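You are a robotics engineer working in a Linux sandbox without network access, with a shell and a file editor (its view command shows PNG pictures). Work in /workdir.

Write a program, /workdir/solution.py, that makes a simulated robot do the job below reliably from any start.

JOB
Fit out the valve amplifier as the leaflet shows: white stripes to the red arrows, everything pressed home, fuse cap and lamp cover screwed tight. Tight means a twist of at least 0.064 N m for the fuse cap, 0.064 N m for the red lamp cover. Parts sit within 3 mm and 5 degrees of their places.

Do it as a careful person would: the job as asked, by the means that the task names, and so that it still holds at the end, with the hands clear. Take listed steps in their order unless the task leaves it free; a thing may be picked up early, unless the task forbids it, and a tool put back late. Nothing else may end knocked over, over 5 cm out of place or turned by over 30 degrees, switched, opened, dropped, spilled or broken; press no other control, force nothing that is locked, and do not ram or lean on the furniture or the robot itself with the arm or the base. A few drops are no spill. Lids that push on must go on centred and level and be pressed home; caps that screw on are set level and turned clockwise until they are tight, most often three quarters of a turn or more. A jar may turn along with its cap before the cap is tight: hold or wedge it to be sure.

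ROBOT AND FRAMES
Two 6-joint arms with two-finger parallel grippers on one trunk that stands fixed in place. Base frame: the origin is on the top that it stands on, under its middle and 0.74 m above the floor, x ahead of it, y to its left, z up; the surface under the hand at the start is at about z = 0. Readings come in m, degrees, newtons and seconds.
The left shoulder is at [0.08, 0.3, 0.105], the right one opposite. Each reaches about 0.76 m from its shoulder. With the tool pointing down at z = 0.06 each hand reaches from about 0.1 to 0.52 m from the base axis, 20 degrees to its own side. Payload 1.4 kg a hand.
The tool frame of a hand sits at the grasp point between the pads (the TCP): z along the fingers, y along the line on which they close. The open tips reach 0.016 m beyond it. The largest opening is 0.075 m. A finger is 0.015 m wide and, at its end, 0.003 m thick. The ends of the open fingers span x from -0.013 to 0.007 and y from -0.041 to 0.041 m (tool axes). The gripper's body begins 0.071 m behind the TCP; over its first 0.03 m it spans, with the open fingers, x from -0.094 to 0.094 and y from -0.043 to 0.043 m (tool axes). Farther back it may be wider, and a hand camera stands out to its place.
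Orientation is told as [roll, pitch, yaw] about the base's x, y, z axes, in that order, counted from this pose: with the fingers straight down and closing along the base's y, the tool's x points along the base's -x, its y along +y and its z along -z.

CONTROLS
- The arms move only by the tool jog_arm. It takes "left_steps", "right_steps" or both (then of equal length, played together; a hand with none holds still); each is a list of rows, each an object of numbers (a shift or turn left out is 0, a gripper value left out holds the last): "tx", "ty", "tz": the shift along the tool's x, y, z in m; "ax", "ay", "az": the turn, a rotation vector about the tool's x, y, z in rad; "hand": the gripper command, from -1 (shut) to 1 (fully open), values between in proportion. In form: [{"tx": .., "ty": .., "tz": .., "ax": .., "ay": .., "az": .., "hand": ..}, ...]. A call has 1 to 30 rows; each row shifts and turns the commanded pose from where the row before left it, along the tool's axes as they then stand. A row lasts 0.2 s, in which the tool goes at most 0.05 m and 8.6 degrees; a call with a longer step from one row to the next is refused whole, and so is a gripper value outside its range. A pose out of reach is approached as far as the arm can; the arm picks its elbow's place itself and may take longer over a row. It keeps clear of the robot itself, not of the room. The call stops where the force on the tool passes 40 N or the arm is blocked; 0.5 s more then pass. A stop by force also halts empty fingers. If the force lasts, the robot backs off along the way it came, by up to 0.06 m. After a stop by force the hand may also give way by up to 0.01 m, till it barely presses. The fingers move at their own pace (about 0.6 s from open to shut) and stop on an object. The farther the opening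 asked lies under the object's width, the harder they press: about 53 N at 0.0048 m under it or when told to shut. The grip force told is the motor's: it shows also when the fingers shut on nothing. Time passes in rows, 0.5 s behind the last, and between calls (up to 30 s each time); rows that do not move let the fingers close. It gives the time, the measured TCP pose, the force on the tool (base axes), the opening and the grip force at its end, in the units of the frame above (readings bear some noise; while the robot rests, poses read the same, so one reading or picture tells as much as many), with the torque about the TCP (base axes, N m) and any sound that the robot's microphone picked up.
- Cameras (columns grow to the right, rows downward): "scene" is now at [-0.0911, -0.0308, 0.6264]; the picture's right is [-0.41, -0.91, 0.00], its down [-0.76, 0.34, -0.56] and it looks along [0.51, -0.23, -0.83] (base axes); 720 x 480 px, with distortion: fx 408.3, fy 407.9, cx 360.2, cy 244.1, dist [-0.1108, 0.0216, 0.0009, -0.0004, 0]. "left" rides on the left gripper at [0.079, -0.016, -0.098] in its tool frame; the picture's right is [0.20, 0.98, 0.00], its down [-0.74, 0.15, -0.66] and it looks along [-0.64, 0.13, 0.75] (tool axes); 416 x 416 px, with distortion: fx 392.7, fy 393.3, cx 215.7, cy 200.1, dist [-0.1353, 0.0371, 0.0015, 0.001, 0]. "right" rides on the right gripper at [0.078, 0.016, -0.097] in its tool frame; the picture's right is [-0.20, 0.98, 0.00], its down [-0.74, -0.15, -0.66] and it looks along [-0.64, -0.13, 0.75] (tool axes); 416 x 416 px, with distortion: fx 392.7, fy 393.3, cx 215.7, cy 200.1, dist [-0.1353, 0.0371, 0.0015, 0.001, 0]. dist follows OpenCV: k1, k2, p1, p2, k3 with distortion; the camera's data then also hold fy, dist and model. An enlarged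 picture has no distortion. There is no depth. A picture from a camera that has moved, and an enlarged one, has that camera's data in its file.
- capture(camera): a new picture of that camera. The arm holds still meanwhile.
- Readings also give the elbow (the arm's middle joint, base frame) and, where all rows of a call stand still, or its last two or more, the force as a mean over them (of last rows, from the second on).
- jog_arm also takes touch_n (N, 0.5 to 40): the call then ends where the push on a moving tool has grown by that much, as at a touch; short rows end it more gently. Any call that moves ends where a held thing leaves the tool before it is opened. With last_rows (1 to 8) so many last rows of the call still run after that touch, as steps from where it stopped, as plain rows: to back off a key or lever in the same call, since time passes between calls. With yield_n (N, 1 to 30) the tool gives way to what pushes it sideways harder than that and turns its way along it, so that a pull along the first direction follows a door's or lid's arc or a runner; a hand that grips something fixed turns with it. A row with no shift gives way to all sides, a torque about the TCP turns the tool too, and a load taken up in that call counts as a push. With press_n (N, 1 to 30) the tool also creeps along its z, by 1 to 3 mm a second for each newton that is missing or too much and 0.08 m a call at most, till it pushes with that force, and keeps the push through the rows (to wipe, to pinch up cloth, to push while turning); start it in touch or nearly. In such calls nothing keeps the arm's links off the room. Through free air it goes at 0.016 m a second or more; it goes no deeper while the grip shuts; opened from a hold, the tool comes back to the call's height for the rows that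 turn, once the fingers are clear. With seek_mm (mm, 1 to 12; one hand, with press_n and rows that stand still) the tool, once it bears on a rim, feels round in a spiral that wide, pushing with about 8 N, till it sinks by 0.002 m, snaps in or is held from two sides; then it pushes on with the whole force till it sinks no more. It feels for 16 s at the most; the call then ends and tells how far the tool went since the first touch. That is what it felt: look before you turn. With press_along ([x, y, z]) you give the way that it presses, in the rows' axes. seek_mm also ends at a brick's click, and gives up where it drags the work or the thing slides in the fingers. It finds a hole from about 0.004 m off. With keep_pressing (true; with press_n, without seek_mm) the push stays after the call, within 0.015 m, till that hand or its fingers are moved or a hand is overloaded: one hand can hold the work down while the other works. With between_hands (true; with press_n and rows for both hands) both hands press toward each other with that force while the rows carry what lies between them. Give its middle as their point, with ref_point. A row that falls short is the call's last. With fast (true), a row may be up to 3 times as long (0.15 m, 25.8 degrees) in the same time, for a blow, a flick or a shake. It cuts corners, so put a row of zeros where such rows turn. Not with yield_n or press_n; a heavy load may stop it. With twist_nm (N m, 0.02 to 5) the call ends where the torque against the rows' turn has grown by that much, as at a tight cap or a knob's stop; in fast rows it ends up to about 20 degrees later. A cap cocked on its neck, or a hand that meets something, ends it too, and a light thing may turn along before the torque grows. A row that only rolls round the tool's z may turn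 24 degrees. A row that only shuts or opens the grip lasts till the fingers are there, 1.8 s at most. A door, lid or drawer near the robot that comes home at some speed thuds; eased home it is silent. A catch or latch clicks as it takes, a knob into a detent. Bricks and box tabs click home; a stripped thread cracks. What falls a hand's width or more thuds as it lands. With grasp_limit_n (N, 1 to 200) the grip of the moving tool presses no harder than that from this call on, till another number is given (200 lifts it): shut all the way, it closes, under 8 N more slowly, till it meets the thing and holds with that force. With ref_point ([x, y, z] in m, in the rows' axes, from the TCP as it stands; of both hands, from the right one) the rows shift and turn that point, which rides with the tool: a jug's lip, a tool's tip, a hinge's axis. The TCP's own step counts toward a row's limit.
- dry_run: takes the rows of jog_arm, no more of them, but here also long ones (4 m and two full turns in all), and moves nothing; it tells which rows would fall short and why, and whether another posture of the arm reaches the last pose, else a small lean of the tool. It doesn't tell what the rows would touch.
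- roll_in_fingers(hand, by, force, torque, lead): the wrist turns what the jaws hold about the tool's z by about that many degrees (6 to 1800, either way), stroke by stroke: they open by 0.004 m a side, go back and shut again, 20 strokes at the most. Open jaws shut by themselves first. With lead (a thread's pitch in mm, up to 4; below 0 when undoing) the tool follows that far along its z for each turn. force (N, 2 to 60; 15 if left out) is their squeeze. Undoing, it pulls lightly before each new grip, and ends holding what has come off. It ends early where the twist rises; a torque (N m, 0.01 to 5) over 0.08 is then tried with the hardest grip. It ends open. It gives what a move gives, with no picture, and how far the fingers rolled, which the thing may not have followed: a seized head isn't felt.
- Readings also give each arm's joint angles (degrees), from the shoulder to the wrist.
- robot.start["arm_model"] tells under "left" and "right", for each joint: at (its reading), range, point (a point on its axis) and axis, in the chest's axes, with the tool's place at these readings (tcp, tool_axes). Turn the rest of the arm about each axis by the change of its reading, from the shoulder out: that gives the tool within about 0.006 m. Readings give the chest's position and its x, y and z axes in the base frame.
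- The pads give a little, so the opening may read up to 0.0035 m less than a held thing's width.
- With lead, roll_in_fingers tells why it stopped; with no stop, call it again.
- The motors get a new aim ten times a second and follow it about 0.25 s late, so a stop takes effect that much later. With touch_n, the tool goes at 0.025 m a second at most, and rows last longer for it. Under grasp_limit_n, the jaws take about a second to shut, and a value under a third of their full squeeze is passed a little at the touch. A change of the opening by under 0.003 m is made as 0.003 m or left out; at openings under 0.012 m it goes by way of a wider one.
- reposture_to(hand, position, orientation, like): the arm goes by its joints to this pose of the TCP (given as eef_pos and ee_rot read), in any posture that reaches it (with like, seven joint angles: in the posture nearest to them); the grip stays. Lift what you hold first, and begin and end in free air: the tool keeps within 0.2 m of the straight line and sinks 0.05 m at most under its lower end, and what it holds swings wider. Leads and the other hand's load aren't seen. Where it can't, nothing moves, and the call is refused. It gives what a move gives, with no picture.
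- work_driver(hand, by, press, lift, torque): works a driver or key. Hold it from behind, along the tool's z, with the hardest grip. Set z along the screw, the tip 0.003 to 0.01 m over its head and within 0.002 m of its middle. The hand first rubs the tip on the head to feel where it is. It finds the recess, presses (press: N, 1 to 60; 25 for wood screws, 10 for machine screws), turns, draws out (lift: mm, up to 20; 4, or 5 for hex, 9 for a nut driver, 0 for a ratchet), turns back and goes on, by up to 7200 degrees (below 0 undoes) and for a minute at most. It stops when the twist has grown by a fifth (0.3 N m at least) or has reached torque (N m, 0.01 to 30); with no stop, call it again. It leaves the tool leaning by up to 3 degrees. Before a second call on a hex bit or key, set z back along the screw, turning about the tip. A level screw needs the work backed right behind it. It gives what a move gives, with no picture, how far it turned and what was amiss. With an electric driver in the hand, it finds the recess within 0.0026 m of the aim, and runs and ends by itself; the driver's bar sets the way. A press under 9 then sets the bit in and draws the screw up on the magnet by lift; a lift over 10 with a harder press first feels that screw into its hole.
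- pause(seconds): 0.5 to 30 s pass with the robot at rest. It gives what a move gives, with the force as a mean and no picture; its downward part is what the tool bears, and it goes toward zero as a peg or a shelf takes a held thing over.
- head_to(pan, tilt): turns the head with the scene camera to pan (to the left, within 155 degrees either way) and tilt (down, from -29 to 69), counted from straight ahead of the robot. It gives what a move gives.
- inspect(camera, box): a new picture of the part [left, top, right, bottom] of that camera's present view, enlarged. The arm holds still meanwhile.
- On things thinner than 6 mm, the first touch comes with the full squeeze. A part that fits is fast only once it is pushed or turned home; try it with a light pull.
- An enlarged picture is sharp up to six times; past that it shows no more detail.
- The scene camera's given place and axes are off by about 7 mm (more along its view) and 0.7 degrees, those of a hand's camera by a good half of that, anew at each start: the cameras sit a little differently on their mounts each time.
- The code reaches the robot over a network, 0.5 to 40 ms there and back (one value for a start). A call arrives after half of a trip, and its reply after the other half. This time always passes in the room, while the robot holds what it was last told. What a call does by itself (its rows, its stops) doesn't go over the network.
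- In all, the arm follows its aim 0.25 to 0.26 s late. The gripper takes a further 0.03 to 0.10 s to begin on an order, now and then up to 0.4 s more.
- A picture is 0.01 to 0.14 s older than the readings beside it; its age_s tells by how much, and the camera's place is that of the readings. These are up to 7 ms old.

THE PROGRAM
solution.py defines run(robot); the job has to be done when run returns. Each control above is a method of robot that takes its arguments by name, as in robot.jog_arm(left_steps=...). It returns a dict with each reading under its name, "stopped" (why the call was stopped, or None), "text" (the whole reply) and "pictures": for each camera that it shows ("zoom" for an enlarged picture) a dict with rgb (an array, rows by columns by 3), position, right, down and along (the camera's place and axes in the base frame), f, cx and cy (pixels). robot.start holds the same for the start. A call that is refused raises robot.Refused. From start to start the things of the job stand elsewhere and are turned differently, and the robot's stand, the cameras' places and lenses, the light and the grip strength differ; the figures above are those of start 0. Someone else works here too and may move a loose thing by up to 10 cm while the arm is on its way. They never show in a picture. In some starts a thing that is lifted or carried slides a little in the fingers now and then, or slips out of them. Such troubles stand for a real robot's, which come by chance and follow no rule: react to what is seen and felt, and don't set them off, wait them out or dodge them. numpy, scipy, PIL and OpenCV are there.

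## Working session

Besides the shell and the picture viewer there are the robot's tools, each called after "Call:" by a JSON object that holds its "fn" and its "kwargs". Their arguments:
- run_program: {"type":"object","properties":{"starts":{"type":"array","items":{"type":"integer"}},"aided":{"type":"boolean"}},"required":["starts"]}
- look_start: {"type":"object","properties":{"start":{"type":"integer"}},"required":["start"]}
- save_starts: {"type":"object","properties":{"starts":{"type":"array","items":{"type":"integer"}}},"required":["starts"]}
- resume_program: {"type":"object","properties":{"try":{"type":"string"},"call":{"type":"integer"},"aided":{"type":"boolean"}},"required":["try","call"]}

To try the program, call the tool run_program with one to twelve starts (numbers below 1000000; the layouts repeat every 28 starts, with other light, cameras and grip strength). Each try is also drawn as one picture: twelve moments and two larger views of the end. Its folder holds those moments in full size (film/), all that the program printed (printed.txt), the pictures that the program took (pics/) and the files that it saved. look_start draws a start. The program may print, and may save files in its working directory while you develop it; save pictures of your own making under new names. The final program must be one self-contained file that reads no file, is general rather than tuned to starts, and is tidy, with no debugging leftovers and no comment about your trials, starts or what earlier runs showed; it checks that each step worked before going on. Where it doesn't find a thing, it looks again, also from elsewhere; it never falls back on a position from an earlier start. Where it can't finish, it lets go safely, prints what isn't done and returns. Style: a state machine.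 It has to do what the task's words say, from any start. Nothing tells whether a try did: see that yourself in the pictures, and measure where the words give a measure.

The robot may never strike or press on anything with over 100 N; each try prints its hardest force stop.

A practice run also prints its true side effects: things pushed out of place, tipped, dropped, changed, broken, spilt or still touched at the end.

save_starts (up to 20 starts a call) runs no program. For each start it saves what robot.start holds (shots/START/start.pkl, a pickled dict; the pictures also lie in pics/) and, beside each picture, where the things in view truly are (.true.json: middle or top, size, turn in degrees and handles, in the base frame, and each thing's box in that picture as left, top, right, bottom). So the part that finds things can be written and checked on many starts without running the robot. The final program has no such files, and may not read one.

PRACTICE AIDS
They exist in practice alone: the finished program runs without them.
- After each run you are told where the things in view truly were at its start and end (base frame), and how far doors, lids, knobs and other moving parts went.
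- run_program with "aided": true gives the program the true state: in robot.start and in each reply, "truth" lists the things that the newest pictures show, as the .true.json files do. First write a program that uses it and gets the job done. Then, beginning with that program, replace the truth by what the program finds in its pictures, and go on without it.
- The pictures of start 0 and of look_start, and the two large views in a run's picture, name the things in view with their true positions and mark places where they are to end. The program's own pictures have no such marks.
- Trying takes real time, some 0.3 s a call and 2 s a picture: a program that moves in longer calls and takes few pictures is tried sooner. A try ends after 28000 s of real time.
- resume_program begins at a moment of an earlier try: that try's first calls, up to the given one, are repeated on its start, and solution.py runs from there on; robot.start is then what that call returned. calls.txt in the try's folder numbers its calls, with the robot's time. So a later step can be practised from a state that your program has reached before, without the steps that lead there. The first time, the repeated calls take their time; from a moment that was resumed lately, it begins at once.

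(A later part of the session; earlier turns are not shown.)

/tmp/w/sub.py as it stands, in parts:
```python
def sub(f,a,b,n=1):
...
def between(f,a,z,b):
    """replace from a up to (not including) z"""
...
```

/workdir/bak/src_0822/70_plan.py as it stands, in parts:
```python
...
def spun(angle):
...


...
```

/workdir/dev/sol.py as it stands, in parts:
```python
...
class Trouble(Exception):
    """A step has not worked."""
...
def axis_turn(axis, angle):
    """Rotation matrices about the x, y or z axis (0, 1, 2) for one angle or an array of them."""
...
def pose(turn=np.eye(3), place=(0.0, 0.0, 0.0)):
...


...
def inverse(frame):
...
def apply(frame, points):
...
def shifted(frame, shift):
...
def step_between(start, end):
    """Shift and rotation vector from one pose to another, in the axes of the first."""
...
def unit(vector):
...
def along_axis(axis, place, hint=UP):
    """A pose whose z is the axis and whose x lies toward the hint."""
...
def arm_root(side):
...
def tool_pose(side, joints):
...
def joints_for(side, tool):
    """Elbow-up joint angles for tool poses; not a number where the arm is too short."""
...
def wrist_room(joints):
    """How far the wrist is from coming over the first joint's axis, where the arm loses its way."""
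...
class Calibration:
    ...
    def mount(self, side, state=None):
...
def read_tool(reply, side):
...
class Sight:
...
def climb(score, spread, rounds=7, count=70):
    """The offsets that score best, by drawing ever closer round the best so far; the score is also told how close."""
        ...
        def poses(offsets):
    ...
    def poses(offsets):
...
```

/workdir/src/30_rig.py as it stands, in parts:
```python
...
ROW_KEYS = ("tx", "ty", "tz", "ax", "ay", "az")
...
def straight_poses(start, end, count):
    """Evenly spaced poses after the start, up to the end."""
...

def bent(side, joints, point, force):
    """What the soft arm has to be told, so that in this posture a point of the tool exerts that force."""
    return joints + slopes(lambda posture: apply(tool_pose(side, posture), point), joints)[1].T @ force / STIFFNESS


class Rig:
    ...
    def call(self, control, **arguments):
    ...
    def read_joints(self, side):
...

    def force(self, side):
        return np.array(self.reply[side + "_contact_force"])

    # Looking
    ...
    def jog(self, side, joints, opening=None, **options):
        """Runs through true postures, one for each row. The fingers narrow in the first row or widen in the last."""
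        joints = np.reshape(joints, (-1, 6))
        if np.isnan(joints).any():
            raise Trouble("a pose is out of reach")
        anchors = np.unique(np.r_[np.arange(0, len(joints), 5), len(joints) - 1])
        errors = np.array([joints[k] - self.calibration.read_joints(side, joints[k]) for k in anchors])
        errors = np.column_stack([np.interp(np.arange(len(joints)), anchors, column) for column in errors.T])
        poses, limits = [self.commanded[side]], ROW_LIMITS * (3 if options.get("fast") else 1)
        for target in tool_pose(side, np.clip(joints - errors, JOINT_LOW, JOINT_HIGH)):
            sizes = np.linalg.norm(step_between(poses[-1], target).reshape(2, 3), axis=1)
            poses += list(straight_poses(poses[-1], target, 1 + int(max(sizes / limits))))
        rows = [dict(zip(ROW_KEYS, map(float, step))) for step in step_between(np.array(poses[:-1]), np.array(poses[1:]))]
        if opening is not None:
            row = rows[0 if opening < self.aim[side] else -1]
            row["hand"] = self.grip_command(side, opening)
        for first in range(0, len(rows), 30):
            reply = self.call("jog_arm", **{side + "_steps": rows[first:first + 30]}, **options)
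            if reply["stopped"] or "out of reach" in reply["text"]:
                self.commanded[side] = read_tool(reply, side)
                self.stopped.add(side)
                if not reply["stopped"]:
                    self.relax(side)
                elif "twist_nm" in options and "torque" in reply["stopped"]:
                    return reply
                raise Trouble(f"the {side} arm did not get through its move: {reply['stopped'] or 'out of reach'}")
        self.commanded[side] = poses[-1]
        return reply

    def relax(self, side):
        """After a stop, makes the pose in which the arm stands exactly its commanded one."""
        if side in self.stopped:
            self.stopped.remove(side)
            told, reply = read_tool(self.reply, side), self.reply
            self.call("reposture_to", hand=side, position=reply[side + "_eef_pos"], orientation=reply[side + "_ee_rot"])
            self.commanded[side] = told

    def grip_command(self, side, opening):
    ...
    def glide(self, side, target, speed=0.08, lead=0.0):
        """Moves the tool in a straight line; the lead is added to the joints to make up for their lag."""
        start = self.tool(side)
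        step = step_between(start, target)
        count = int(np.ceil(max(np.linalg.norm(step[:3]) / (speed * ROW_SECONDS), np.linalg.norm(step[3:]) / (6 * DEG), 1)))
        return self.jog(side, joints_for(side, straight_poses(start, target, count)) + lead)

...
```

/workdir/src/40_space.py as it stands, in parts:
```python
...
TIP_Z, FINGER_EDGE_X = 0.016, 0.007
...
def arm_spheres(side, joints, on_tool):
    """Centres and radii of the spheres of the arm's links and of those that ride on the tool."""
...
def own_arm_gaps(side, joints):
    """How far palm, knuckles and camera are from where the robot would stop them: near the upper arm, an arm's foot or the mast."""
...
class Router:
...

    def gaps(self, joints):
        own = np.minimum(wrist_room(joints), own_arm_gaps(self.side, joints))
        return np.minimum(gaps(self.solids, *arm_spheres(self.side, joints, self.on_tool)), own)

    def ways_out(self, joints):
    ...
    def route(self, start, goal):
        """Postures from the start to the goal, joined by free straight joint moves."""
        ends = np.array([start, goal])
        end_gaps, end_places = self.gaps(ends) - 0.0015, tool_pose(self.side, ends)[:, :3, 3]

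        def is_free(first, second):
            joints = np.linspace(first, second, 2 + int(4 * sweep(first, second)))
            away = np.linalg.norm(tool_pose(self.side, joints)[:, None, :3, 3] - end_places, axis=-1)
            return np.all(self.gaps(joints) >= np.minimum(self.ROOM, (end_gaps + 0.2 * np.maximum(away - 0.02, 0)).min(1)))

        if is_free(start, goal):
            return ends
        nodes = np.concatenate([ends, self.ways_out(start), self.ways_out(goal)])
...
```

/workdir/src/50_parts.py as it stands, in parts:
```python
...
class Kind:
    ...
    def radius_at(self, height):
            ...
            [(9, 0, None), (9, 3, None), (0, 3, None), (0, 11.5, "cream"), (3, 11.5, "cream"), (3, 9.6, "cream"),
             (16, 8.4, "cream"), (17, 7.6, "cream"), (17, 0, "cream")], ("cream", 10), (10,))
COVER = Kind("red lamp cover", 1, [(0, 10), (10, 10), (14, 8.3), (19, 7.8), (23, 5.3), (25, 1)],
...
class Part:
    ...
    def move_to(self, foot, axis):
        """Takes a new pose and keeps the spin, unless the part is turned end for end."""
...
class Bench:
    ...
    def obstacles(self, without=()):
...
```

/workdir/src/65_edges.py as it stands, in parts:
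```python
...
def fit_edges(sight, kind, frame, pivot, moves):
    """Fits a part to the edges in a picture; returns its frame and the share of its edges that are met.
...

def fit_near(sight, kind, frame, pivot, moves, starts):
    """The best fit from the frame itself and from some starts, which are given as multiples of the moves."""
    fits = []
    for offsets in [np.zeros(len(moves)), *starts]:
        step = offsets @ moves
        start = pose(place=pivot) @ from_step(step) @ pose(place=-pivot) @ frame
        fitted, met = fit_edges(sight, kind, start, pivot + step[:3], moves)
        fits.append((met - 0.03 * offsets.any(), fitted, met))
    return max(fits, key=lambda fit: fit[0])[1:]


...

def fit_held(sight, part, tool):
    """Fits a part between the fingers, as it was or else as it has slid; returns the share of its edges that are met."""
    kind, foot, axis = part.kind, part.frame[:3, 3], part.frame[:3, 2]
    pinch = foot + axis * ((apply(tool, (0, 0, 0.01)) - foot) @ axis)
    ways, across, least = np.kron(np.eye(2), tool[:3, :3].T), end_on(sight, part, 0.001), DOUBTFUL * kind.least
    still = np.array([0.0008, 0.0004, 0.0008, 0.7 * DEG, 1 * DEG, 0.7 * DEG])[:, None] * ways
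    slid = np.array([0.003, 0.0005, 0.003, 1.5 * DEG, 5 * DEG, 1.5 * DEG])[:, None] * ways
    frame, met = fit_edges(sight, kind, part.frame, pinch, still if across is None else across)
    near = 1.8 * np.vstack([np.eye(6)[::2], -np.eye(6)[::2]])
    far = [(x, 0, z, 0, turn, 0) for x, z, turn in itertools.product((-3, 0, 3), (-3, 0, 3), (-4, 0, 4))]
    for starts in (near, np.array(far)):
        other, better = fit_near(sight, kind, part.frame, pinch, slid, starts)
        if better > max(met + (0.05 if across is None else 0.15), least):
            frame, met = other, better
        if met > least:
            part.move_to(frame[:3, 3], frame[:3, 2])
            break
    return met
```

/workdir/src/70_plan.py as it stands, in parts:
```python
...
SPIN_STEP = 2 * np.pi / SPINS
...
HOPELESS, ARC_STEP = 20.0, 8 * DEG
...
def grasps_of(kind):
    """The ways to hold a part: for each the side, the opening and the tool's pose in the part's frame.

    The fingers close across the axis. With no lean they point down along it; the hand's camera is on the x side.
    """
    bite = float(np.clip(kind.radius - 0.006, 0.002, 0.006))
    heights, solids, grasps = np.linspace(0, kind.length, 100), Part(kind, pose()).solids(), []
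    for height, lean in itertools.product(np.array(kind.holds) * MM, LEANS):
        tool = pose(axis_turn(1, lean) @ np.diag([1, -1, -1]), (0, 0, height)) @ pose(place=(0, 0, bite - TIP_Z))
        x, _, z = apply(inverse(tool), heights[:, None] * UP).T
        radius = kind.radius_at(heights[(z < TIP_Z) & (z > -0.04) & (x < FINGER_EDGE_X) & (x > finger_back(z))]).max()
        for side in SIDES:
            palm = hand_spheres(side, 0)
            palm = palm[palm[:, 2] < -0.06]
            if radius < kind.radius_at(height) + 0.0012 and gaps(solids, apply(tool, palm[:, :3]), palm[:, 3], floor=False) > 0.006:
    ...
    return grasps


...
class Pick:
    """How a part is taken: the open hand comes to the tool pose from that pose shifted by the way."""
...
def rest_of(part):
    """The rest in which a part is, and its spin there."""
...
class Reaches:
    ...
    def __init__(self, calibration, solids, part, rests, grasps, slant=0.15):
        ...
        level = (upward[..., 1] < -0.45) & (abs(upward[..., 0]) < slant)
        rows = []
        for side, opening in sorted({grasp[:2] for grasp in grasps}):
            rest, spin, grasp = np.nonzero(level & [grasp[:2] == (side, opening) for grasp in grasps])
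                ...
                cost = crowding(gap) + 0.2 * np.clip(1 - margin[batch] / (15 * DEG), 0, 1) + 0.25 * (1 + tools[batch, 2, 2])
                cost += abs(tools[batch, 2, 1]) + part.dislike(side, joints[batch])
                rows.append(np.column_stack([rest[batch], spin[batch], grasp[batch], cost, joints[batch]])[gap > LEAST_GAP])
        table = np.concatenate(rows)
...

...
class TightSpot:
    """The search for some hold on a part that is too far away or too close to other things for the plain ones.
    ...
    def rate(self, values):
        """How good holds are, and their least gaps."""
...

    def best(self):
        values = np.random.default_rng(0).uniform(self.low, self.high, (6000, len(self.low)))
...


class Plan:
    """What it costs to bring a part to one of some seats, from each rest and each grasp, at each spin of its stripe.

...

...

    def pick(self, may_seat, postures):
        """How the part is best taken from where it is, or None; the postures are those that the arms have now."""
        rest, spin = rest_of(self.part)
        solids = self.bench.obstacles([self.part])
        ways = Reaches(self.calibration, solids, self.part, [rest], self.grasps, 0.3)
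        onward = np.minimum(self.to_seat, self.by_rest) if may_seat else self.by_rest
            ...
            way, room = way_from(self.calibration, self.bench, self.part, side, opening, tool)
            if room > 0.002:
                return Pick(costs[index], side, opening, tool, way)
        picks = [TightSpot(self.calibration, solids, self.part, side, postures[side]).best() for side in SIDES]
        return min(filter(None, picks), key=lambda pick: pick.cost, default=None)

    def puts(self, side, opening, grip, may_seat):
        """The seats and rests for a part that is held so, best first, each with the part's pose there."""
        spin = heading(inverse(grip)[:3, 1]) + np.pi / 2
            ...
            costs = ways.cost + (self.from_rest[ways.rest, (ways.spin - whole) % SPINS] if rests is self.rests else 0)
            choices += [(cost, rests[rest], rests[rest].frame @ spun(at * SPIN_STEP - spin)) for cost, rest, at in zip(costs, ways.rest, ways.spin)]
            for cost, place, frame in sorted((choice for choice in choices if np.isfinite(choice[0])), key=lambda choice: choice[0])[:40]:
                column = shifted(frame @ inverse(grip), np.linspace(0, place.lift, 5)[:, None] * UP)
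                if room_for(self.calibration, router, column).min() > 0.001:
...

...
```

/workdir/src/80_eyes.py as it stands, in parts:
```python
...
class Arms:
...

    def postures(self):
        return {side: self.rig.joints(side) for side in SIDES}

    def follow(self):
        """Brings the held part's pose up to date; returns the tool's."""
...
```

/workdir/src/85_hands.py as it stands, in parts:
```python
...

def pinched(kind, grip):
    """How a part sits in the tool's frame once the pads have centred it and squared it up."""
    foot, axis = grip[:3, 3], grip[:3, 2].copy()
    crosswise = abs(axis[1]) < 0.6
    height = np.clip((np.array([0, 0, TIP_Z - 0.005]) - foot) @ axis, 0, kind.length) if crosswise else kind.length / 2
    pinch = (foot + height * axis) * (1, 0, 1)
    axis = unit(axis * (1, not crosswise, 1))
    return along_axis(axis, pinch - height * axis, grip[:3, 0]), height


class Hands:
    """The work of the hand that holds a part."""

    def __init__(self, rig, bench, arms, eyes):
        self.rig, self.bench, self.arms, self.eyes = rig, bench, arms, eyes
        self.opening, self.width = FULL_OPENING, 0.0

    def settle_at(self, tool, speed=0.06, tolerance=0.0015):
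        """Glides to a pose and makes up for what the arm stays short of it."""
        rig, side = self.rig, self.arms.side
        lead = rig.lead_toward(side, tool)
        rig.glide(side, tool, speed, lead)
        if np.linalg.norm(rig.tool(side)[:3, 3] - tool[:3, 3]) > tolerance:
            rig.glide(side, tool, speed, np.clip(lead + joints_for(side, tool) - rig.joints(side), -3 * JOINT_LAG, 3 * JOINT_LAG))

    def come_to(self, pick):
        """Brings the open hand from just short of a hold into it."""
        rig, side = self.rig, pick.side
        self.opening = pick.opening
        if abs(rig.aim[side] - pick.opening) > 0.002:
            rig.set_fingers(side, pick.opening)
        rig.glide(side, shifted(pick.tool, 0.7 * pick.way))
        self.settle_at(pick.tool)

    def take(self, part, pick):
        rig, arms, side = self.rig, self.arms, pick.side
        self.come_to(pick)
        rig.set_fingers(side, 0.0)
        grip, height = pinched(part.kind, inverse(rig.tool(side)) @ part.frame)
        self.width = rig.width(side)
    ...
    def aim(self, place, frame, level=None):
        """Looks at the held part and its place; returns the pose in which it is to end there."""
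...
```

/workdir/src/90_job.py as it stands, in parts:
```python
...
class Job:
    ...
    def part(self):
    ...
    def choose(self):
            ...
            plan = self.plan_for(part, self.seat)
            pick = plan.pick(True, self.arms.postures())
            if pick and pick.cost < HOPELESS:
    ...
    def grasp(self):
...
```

```bash
cd /workdir; cat /tmp/w/sub.py; grep -n "DOUBTFUL *[=,]" src/*.py | head -3; cat src/10_geometry.py | sed -n 1,110p
```

```text
def sub(f,a,b,n=1):
    f='/workdir/src/'+f if '/' not in f else f
    s=open(f).read(); assert s.count(a)>=1,(f,a); assert n==0 or s.count(a)==1,('many',f,a); open(f,'w').write(s.replace(a,b))
def between(f,a,z,b):
    """replace from a up to (not including) z"""
    f='/workdir/src/'+f if '/' not in f else f
    s=open(f).read(); assert s.count(a)==1,(f,a,s.count(a)); i=s.index(a); j=s.index(z,i+1) if z else len(s); open(f,'w').write(s[:i]+b+s[j:])
src/60_vision.py:26:LEAST_MATCH, DOUBTFUL = 0.2, 0.7
"""Fits out the valve amplifier in the order of its leaflet."""
import enum
import functools
import itertools
from dataclasses import dataclass, field

import cv2
import numpy as np
from scipy.ndimage import minimum_filter1d
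from scipy.sparse.csgraph import dijkstra
from scipy.spatial import ConvexHull
from scipy.spatial.transform import Rotation

# ----------------------------------------------------------------------------
# Geometry and kinematics (metres and radians; poses are 4 x 4 matrices)
# ----------------------------------------------------------------------------

DEG, MM = np.pi / 180, 0.001
UP = np.array([0.0, 0.0, 1.0])
TOOL_DOWN = np.diag([-1.0, 1.0, -1.0])
SIDES = {"left": 1, "right": -1}
JOINT_LOW = np.array([-148, -88, 2, -88, 2, -118]) * DEG
JOINT_HIGH = np.array([173, 118, 175, 88, 178, 118]) * DEG
SHOULDER_OFFSET, UPPER_ARM, FOREARM, WRIST_DROP = 0.02, 0.264, (0.245, 0.0, 0.06), 0.074
WRIST_TO_TCP = np.array([-0.044, 0.0, -0.1663])


class Trouble(Exception):
    """A step has not worked."""


class Mistaken(Trouble):
    """What is in the hand is not as it was thought to be."""


def axis_turn(axis, angle):
    """Rotation matrices about the x, y or z axis (0, 1, 2) for one angle or an array of them."""
    angle = np.asarray(angle, float)
    i, j = (axis + 1) % 3, (axis + 2) % 3
    turn = np.zeros(angle.shape + (3, 3))
    turn[..., axis, axis] = 1
    turn[..., i, i] = turn[..., j, j] = np.cos(angle)
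    turn[..., j, i] = np.sin(angle)
    turn[..., i, j] = -turn[..., j, i]
    return turn


def pose(turn=np.eye(3), place=(0.0, 0.0, 0.0)):
    turn, place = np.asarray(turn), np.asarray(place)
    result = np.zeros(np.broadcast_shapes(turn.shape[:-2], place.shape[:-1]) + (4, 4))
    result[..., :3, :3], result[..., :3, 3], result[..., 3, 3] = turn, place, 1
    return result


def spun(angle):
    return pose(axis_turn(2, angle))


def flat_pose(x, y, yaw, z=0.0):
    return pose(axis_turn(2, yaw), (x, y, z))


def inverse(frame):
    back = np.swapaxes(frame[..., :3, :3], -1, -2)
    return pose(back, -(back @ frame[..., :3, 3:])[..., 0])


def apply(frame, points):
    return np.asarray(points, float) @ np.swapaxes(frame[..., :3, :3], -1, -2) + (
        frame[..., None, :3, 3] if frame.ndim > 2 else frame[:3, 3])


def shifted(frame, shift):
    return pose(frame[..., :3, :3], frame[..., :3, 3] + shift)


def from_step(step):
    """The pose made by a shift and a rotation vector."""
    return pose(cv2.Rodrigues(np.asarray(step[3:], float))[0], step[:3])


def step_between(start, end):
    """Shift and rotation vector from one pose to another, in the axes of the first."""
    change = inverse(start) @ end
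    return np.concatenate([change[..., :3, 3], Rotation.from_matrix(change[..., :3, :3]).as_rotvec()], -1)


def unit(vector):
    return vector / np.maximum(np.linalg.norm(vector, axis=-1, keepdims=True), 1e-12)


def wrap(angle):
    return (angle + np.pi) % (2 * np.pi) - np.pi


def heading(vector):
    return np.arctan2(vector[..., 1], vector[..., 0])


def along_axis(axis, place, hint=UP):
    """A pose whose z is the axis and whose x lies toward the hint."""
    z = unit(np.asarray(axis, float))
    if abs(z @ unit(np.asarray(hint, float))) > 0.99:
        hint = np.eye(3)[np.argmin(abs(z))]
    x = unit(hint - z * (z @ hint))
    return pose(np.column_stack([x, np.cross(z, x), z]), place)


def circle(count):
    """Level unit vectors, evenly spread."""
```

```bash
cd /workdir; grep -h "out of reach" runs/0{18,19,20,21,22,23}_*/log.txt | cut -c1-330 | head -8; grep -h -A3 "out of reach" runs/022_*/log.txt | cut -c1-200| head -20; sed -n 1,140p src/60_vision.py
```

```text
 146    ! jog_arm right hand out of reach, approached as far as the arm can: row 19 (row 19: the arm would meet the robot's body; short by 0.028 m and 5.0 degrees)
 147 the right arm did not get through its move: out of reach
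 161    ! jog_arm right hand out of reach, approached as far as the arm can: row 23 (row 23: the arm would meet the robot's body; short by 0.01 m and 7.0 degrees)
 161 the right arm did not get through its move: out of reach
 116    ! jog_arm right hand out of reach, approached as far as the arm can: row 13 (row 13: the arm would meet the robot's body; short by 0.008 m and 3.0 degrees)
 117 the right arm did not get through its move: out of reach
  86    ! jog_arm right hand out of reach, approached as far as the arm can: row 2 (row 2: the arm would meet the robot's body; short by 0.009 m and 0.0 degrees)
  87 TROUBLE in grasp : the right arm did not get through its move: out of reach
  86    ! jog_arm right hand out of reach, approached as far as the arm can: row 2 (row 2: the arm would meet the robot's body; short by 0.009 m and 0.0 degrees)
  86      rows [[-61, -15, 138, 79, 104, 112]]
  87 TROUBLE in grasp : the right arm did not get through its move: out of reach
  89 recover cpu 0.0 
  89 search cpu 0.0 [('blue capacitor', 1), ('pilot bulb', 1)] unseen 531
  89 choose cpu 1.5 === fuse cap at [-224.  -311.6    9.5] stands 1 may_seat 1 cost 9.2 right
--
 182    ! jog_arm left hand out of reach, approached as far as the arm can: row 17 (row 17: the arm would meet the other arm; short by 0.005 m and 1.0 degrees)
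 182      rows [[70, 42, 60, 72, 71, 81], [73, 42, 57, 74, 75, 45], [77, 43, 53, 77, 79, 7], [80, 44, 48, 80, 83, -34], [84, 45, 44, 83, 87, -74], [86, 49, 42, 85, 89, -92]]
 183 TROUBLE in approach : the left arm did not get through its move: out of reach
 183 recover cpu 0.0 
 186 search cpu 0.4 [('short valve', 1)] unseen 171
 186 search cpu 0.0 [('short valve', 1)] unseen 171
--
 190    ! jog_arm left hand out of reach, approached as far as the arm can: row 3 (row 3: the arm would meet the other arm; short by 0.006 m and 1.0 degrees)
 190      rows [[84, 33, 66, 70, 99, -93]]
 191 TROUBLE in approach : the left arm did not get through its move: out of reach
 191 recover cpu 0.0 
 191 search cpu 0.0 [('short valve', 1)] unseen 165
 191 choose cpu 1.1 === short valve at [-148.7  -53.1   13.1] stands 0 may_seat 1 cost 3.9 left


# ----------------------------------------------------------------------------
# Finding the parts in pictures
# ----------------------------------------------------------------------------

PALETTE = {
    "mat": [(40, 56, 79), (30, 43, 62), (58, 82, 116)],
    "dim": [(23, 31, 42), (14, 20, 28)],
    "wood": [(132, 112, 84), (85, 71, 52), (170, 146, 110)],
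    "blue": [(37, 62, 115), (19, 35, 72), (55, 92, 170), (85, 118, 190)],
    "black": [(22, 22, 24), (10, 10, 11), (33, 34, 36), (30, 27, 23)],
    "brown": [(84, 54, 42), (52, 33, 25), (115, 76, 58)],
    "red": [(110, 36, 35), (62, 14, 14), (150, 55, 53), (92, 22, 22)],
    "cloth": [(114, 56, 54), (70, 33, 32)],
    "cream": [(125, 122, 112), (88, 86, 78), (185, 181, 168)],
    "metal": [(98, 100, 105), (150, 153, 160), (215, 218, 228)],
    "smoke": [(51, 56, 62), (62, 62, 64)],
    "brass": [(44, 43, 21), (95, 65, 20)],
}
BLENDS = {"grey": ("black", "smoke", "metal"), "inside": ("black", "smoke"), "dark": ("red", "black", "brown"),
          "pale": ("cream", "metal"), "steel": ("cream", "metal", "smoke"), "glass": ("dim", "wood"),
          "ground": ("mat", "dim", "wood")}
COLOURS = list(PALETTE) + list(BLENDS)
VIEW_STEP, FACE_SAMPLES, EDGE_SAMPLES = 10 * DEG, 110, 130
LEAST_MATCH, DOUBTFUL = 0.2, 0.7


def colour_place(rgb):
    """Coordinates in which shading moves a colour little."""
    log = np.log(np.asarray(rgb, np.float32) + 8)
    return np.stack([log[..., 0] - log[..., 1], log[..., 2] - log[..., 1], 0.25 * log.mean(-1)], -1) / 0.06


@functools.cache
def colour_table():
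    """For each colour of 64 steps a channel, how much it is of each named colour (0 to 255)."""
    places = colour_place(np.indices((64, 64, 64)).reshape(3, -1).T * 4 + 2)
    misses = np.array([np.min([np.sum((places - shade) ** 2, 1) for shade in colour_place(shades)], 0) for shades in PALETTE.values()])
    shares = np.exp((misses.min(0) - misses) / (2 + misses.min(0)))
    shares = dict(zip(PALETTE, shares / shares.sum(0)))
    return np.array([255 * sum(shares[name] for name in BLENDS.get(colour, [colour])) for colour in COLOURS]).astype(np.uint8)


def white_balance(picture, chassis, screens):
    """Gains that give the mat its own colour, or None where too little of it shows."""
    pixels = np.stack(np.meshgrid(*[np.linspace(4, size - 5, 30) for size in picture.size]), -1).reshape(-1, 2)
    places = picture.on_level(pixels, 0.001)
    bare = (picture.rays(pixels)[:, 2] < 0) & on_mat(chassis, places) & ~screens.hide(picture.frame[:3, 3], places)
    colours = sample(cv2.blur(picture.rgb, (7, 7)), pixels[bare]).astype(float)
    blueness = colour_place(colours) @ (-1, 1, 0)
    colours = colours[(blueness > 5) & (blueness < 14)]
    return np.divide(PALETTE["mat"][0], np.median(colours, axis=0)) if len(colours) > 60 else None


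class Sight:
    """A picture sorted by colour, with the known things that stand in its way."""

    def __init__(self, picture, gains, screens):
        self.picture, self.eye, self.screens = picture, picture.frame[:3, 3], screens
        self.rgb = cv2.GaussianBlur(picture.rgb * np.float32(gains), (0, 0), 0.7)
        steps = np.minimum(self.rgb, 255).astype(np.int32) >> 2
        self.shares = colour_table()[:, steps @ (4096, 64, 1)].reshape(-1, picture.size[0])
        self.tones = np.sqrt(self.rgb)

    def layer(self, colour):
        height = self.picture.size[1]
        return self.shares[COLOURS.index(colour) * height:][:height]

    def share(self, pixels, colours):
        """How much the pixels are of these colours, which are given by their numbers."""
        inside = np.clip(pixels, 0, self.picture.size - 1)
        inside[..., 1] += colours * self.picture.size[1]
        return sample(self.shares, inside) / np.float32(255)

    def sees(self, points):
        return self.picture.holds(self.picture.project(points), 2) & ~self.screens.hide(self.eye, points)

    def edge_scores(self, points, outward, colours, width):
        """How clearly a colour ends at these points."""
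        step = outward * max(width, 1.3 * self.picture.scale_at(points.reshape(-1, 3)[0]))
        inner, outer = self.picture.project(points - step), self.picture.project(points + step)
        contrast = np.linalg.norm(sample(self.tones, inner) - sample(self.tones, outer), axis=-1)
        inner_share = self.share(inner, colours)
        return 0.5 * (inner_share - self.share(outer, colours)) + 0.5 * np.tanh(contrast / 2.5) * (0.4 + 0.6 * inner_share)


@functools.cache
def part_view(kind, step):
    """Samples of a part as seen from its +x side, at so many steps from its axis.

    Each row holds a point, the outward way there and the colour's number; first come samples of faces, then of edges.
    """
    cell = kind.length / 200
    rings = []
    for (z0, r0, _), (z1, r1, colour) in zip(kind.look, kind.look[1:]):
        if colour is None and z1 < z0:
            continue
        count = 2 + int(np.hypot(z1 - z0, r1 - r0) * MM / cell * 1.5)
        rings += [(z * MM, r * MM, COLOURS.index(colour) if colour else -1) for z, r in np.linspace((z0, r0), (z1, r1), count)]
    z, radius, colours = np.array(rings).T[..., None]
    around = np.linspace(0, 2 * np.pi, int(10 * kind.radius / cell))
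    table = np.stack(np.broadcast_arrays(radius * np.cos(around), radius * np.sin(around), z, colours), -1).reshape(-1, 4)
    axes = axis_turn(1, step * VIEW_STEP)
    seen = table[:, :3] @ axes
    order = np.argsort(seen[:, 2] - (table[:, 3] == COLOURS.index("glass")), kind="stable")
    cells = np.round((seen[order, :2] - seen[:, :2].min(0)) / cell).astype(int) + 6
    index = np.full(cells.max(0) + 7, -1)
    index[cells[:, 0], cells[:, 1]] = order
    labels = np.where(index < 0, -2, table[index, 3])
    faces, edges = [], []
    for colour in np.unique(labels[labels >= 0]):
        patch = cv2.medianBlur((labels == colour).astype(np.uint8), 3)
        rim = (patch > cv2.erode(patch, np.ones((3, 3)))) & (labels == colour)
        rim &= cv2.dilate((labels == -1).astype(np.uint8), np.ones((5, 5))) == 0
        slope = unit(-np.stack(np.gradient(cv2.GaussianBlur(patch.astype(np.float32), (0, 0), 2)), -1)) @ axes.T[:2]
        faces.append(np.insert(table[index[labels == colour]], [3, 3, 3], 0, axis=1))
        edges.append(np.column_stack([table[index[rim], :3] + 0.4 * cell * slope[rim], slope[rim], table[index[rim], 3]]))
    chance, faces, edges = np.random.default_rng(step), np.concatenate(faces), np.concatenate(edges)
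    return np.concatenate([chance.choice(rows, count, replace=len(rows) < count)
                           for rows, count in ((faces, FACE_SAMPLES), (edges if len(edges) else faces, EDGE_SAMPLES))])


def agreement(sight, kind, feet, axes, width, alike=True):
    """How well poses of a part agree with a picture, and how much of each shows; poses that are alike share one view."""
    toward = unit(sight.eye - feet - axes * kind.length / 2)
    side = unit(np.cross(axes, toward))
    steps = np.round(np.arccos(np.clip(np.sum(toward * axes, -1), -1, 1)) / VIEW_STEP).astype(int)
    view = np.array([part_view(kind, step) for step in (steps[:1] if alike else steps)])
    turns = np.stack([np.cross(side, axes), side, axes], -2)
    points, colours = feet[:, None] + view[..., :3] @ turns, view[..., 6]
    faces, edges = np.s_[:, :FACE_SAMPLES], np.s_[:, FACE_SAMPLES:]
    shows = sight.sees(points[:len(view)])
    face_scores = (1.5 * sight.share(sight.picture.project(points[faces]), colours[faces]) - 0.5) * shows[faces]
    edge_scores = sight.edge_scores(points[edges], view[edges][..., 3:6] @ turns, colours[edges], width) * shows[edges]
    return 0.4 * face_scores.mean(1) + 0.6 * edge_scores.mean(1), 0.4 * shows[faces].mean(1) + 0.6 * shows[edges].mean(1)


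def climb(score, spread, rounds=7, count=70):
    """The offsets that score best, by drawing ever closer round the best so far; the score is also told how close."""grep: runs/023_*/log.txt: No such file or directory
```

```bash
cd /workdir; cp -r src bak/src_1240; cd /tmp/w; cat > e30.py <<'E'
from sub import *
# own-arm gaps
sub('40_space.py','''    def gaps(self, joints):
        own = np.minimum(wrist_room(joints), own_arm_gaps(self.side, joints))
        return np.minimum(gaps(self.solids, *arm_spheres(self.side, joints, self.on_tool)), own)
''','''    def both_gaps(self, joints):
        """How far the arm is from the solids, and from where the robot might stop it as being too near to itself."""
        return np.array([gaps(self.solids, *arm_spheres(self.side, joints, self.on_tool)), own_arm_gaps(self.side, joints)])

    def gaps(self, joints):
        """The least gap; nearness to the robot itself is less of a danger, and is made to count for little."""
        solid, own = self.both_gaps(joints)
        return np.min([solid, wrist_room(joints), np.maximum(own, 0.0025 + 0.1 * own)], 0)
''')
sub('40_space.py','''        end_gaps, end_places = self.gaps(ends) - 0.0015, tool_pose(self.side, ends)[:, :3, 3]
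''','''        end_gaps, end_places = self.both_gaps(ends)[:, None] - 0.0015, tool_pose(self.side, ends)[:, :3, 3]
''')
sub('40_space.py','''            return np.all(self.gaps(joints) >= np.minimum(self.ROOM, (end_gaps + 0.2 * np.maximum(away - 0.02, 0)).min(1)))
''','''            needed = np.minimum(self.ROOM, (end_gaps + 0.2 * np.maximum(away - 0.02, 0)).min(-1))
            return np.all(self.both_gaps(joints) >= needed) and wrist_room(joints).min() >= min(wrist_room(ends).min() - 0.0015, self.ROOM)
''')
sub('30_rig.py','''def bent(side''','''def rows_through(poses):
    return [dict(zip(ROW_KEYS, map(float, step))) for step in step_between(np.array(poses[:-1]), np.array(poses[1:]))]


def bent(side''')
between('30_rig.py','''        rows = [dict(zip(ROW_KEYS''','''    def relax(''','''        rows = rows_through(poses)
        if opening is not None:
            rows[0 if opening < self.aim[side] else -1]["hand"] = self.grip_command(side, opening)
        for first in range(0, len(rows), 30):
            reply = self.call("jog_arm", **{side + "_steps": rows[first:first + 30]}, **options)
            if reply["stopped"] or "out of reach" in reply["text"]:
                self.commanded[side] = read_tool(reply, side)
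                self.stopped.add(side)
                if reply["stopped"]:
                    raise Trouble(f"the {side} arm has stopped: {reply['stopped']}")
                self.relax(side)
                if np.any(np.linalg.norm(step_between(self.commanded[side], poses[-1]).reshape(2, 3), axis=1) > (0.004, 3 * DEG)):
                    raise Trouble(f"a pose is out of the {side} arm's reach")
                return
        self.commanded[side] = poses[-1]

    def would_reach(self, side, tool):
        """Whether the robot lets the tool come to a pose, however near to its own body that is."""
        joints = joints_for(side, shifted(tool, 0.002 * unit(arm_root(side) * (1, 1, 0) - tool[:3, 3])))
        if np.isnan(joints).any() or own_arm_gaps(side, joints)[0] > 0.005:
            return True
        way = np.linspace(self.read_joints(side), self.calibration.read_joints(side, joints), 5)[1:]
        return "no clear posture" not in self.call("dry_run", **{side + "_steps": rows_through([self.commanded[side], *tool_pose(side, way)])})["text"]

''')
sub('30_rig.py','''        return self.jog(side, joints_for(side, straight_poses(start, target, count)) + lead)''','''        self.jog(side, joints_for(side, straight_poses(start, target, count)) + lead)''')
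sub('30_rig.py','''    def force(self, side):
        return np.array(self.reply[side + "_contact_force"])
''','''    def twist(self, side):
        """The torque on the tool about the upright."""
        return self.reply[side + "_ft_torque"][2]
''')
# planner
sub('70_plan.py','''    bite = float(np.clip(kind.radius - 0.006, 0.002, 0.006))
''','')
sub('70_plan.py','''        tool = pose(axis_turn(1, lean) @ np.diag([1, -1, -1])''','''        bite = np.clip(kind.radius_at(height) - 0.006, 0.002, 0.006)
        tool = pose(axis_turn(1, lean) @ np.diag([1, -1, -1])''')
sub('50_parts.py','''("cream", 10), (10,))''','''("cream", 10), (9, 12))''')
sub('70_plan.py','''        rows = []
        for side, opening in sorted(''','''        cameras = np.array([tool @ calibration.mount(side) for side, _, tool in grasps])[:, :3, 3]
        end_on, rows = (abs(unit(cameras - UP * part.kind.length / 2)[:, 2]) > 0.89) & (part.kind.length > 0.05), []
        for side, opening in sorted(''')
sub('70_plan.py','''                cost += abs(tools[batch, 2, 1]) + part.dislike''','''                cost += abs(tools[batch, 2, 1]) + 0.3 * end_on[grasp[batch]] + part.dislike''')
between('70_plan.py','''    def best(self):''','''class Plan:''','''    def picks(self):
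        """Some good holds that differ from one another."""
        values = np.random.default_rng(0).uniform(self.low, self.high, (6000, len(self.low)))
        merits, found = self.rate(values)[0], []
        spread = (self.high - self.low) * (0.06, 0.06, 0.025, 0.15, 0.2, 0.2, 0.2)
        while len(found) < 6 and merits.max() > -0.5:
            seed = values[np.argmax(merits)]
            merits[np.linalg.norm(values[:, :3] - seed[:3], axis=1) < 0.5] = -1
            found.append(seed + climb(lambda offsets, _: self.rate(seed + offsets)[0], spread, 8, 64))
        holds = zip(*self.rate(np.array(found)), *self.holds(np.array(found))) if found else ()
        return [Pick(HOPELESS / 2 - 100 * merit, self.side, opening, tool, way) for merit, room, tool, opening, way in holds if room > 0.0005]


''')
sub('70_plan.py','''    def pick(self, may_seat, postures):
        """How the part is best taken from where it is, or None; the postures are those that the arms have now."""
        rest, spin = rest_of(self.part)
        solids = self.bench.obstacles([self.part])
''','''    def pick(self, may_seat, rig):
        """How the part is best taken from where it is, with the arms as they stand; or None."""
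        rest, spin = rest_of(self.part)
        solids, postures = self.bench.obstacles([self.part]), {side: rig.joints(side) for side in SIDES}
''')
sub('70_plan.py','''            if room > 0.002:
                return Pick(costs[index], side, opening, tool, way)
        picks = [TightSpot(self.calibration, solids, self.part, side, postures[side]).best() for side in SIDES]
        return min(filter(None, picks), key=lambda pick: pick.cost, default=None)
''','''            if room > 0.002 and rig.would_reach(side, tool):
                return Pick(costs[index], side, opening, tool, way)
        picks = [pick for side in SIDES for pick in TightSpot(self.calibration, solids, self.part, side, postures[side]).picks()]
        return next((pick for pick in sorted(picks, key=lambda pick: pick.cost) if rig.would_reach(pick.side, pick.tool)), None)
''')
sub('70_plan.py','''    def puts(self, side, opening, grip, may_seat):
        """The seats and rests for a part that is held so, best first, each with the part's pose there."""''','''    def puts(self, side, opening, grip, may_seat, may_rack):
        """The seats and rests for a part that is held so, best first, each with the part's pose there."""''')
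sub('70_plan.py','''            choices += [(cost, rests[rest], rests[rest].frame @ spun(at * SPIN_STEP - spin)) for cost, rest, at in zip(costs, ways.rest, ways.spin)]
''','''            choices += [(cost, rests[rest], rests[rest].frame @ spun(at * SPIN_STEP - spin))
                        for cost, rest, at in zip(costs, ways.rest, ways.spin) if may_rack or not isinstance(rests[rest], Hole)]
''')
sub('80_eyes.py','''    def postures(self):
        return {side: self.rig.joints(side) for side in SIDES}

''','')
sub('90_job.py','self.arms.postures()','self.rig',0); sub('90_job.py','arms.postures()','rig')
# in-hand fit
between('65_edges.py','def fit_held(',None,'''def pinched(kind, grip):
    """How a part sits in the tool's frame once the pads have centred it and squared it up, and the height at which they hold it."""
    foot, axis = grip[:3, 3], grip[:3, 2].copy()
    crosswise = abs(axis[1]) < 0.6
    height = np.clip((np.array([0, 0, TIP_Z - 0.005]) - foot) @ axis, 0, kind.length) if crosswise else kind.length / 2
    pinch = (foot + height * axis) * (1, 0, 1)
    axis = unit(axis * (1, not crosswise, 1))
    return along_axis(axis, pinch - height * axis, grip[:3, 0]), height


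def fit_held(sight, part, tool):
    """Fits a part between the fingers, as it was or else as it has slid; returns the share of its edges that are met."""
    kind, squared = part.kind, pinched(part.kind, inverse(tool) @ part.frame)
    pinch, least, skew = apply(tool @ squared[0], squared[1] * UP), DOUBTFUL * kind.least, 4 * DEG if kind.length > 0.05 else 10 * DEG
    ways, across = np.kron(np.eye(2), tool[:3, :3].T), end_on(sight, part, 0.001) is not None
    still = np.array([0.0008, 0.0004, 0.0008, 0.7 * DEG, 1 * DEG, 0.7 * DEG])[:, None] * ways
    slid = np.array([0.003, 0.0005, 0.003, 1.5 * DEG, 5 * DEG, 1.5 * DEG])[:, None] * ways
    if across:
        still[3::2] = slid[3::2] = 0
        still[:3, :3] -= 0.7 * np.outer(still[:3, :3] @ part.frame[:3, 2], part.frame[:3, 2])

    def likely(frame, met):
        grip = inverse(tool) @ frame
        square, height = pinched(kind, grip)
        off = np.linalg.norm(apply(grip, height * UP) - apply(square, height * UP)) > 0.003 or grip[:3, 2] @ square[:3, 2] < np.cos(skew)
        return (part.frame, min(met, 0.6 * kind.least)) if off else (frame, met)

    frame, met = likely(*fit_edges(sight, kind, part.frame, pinch, still))
    near = 1.8 * np.vstack([np.eye(6)[::2], -np.eye(6)[::2]])
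    far = [(x, 0, z, 0, turn, 0) for x, z, turn in itertools.product((-3, 0, 3), (-3, 0, 3), (-4, 0, 4))]
    for starts in (near, np.array(far)):
        other, better = fit_near(sight, kind, tool @ squared[0], pinch, slid, starts, likely)
        if better > max(met + (0.15 if across else 0.05), least):
            frame, met = other, better
        if met > least:
            part.move_to(frame[:3, 3], frame[:3, 2])
            break
    return met
''')
sub('65_edges.py','''def fit_near(sight, kind, frame, pivot, moves, starts):''','''def fit_near(sight, kind, frame, pivot, moves, starts, judge=lambda *fit: fit):''')
sub('65_edges.py','''        fitted, met = fit_edges(sight, kind, start, pivot + step[:3], moves)''','''        fitted, met = judge(*fit_edges(sight, kind, start, pivot + step[:3], moves))''')
between('85_hands.py','def pinched(','class Hands:','')
E
python e30.py; cd /workdir; grep -n "def wrist_room" -A8 src/*.py; cat /tmp/w/v3.py
```

```text
src/10_geometry.py:162:def wrist_room(joints):
src/10_geometry.py-163-    """How far the wrist is from coming over the first joint's axis, where the arm loses its way."""
src/10_geometry.py-164-    q = np.moveaxis(np.asarray(joints), -1, 0)
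src/10_geometry.py-165-    return (SHOULDER_OFFSET + UPPER_ARM * np.sin(q[1]) + FOREARM[0] * np.sin(q[1] + q[2]) - FOREARM[2] * np.cos(q[1] + q[2])
src/10_geometry.py-166-            + WRIST_DROP * np.sin(q[1] + q[2] + q[3]) - 0.04)
src/10_geometry.py-167-
src/10_geometry.py-168-
src/10_geometry.py-169-def joint_margin(joints):
src/10_geometry.py-170-    """How far a posture is from the joints' ends and from the stretched or sideways-locked arm."""
import sys; sys.path.insert(0,'/workdir/dev')
from rec import *
for d in recs('02[0-2]*',('hand',)):
    B=bench_for(d); s=sight_for(d,B); k=KIND[d['kind']]
    p=Part(k,d['prior'].copy()); e=end_on(s,p,1) is not None; cam=d['p'].camera
    if not e and d['name'][:5]!='021_2': continue
    t0=time.time(); m=fit_held(s,p,tool_pose(cam,d['joints'][cam])); old=Part(k,d['frame']); t=d['truth']
    print(d['name'],k.name[:6],'endon',int(e),'q %.2f'%m,'new',(p.middle-t[0])*1000 if t else '','old',(old.middle-t[0])*1000 if t else '','%.1fs'%(time.time()-t0))
```

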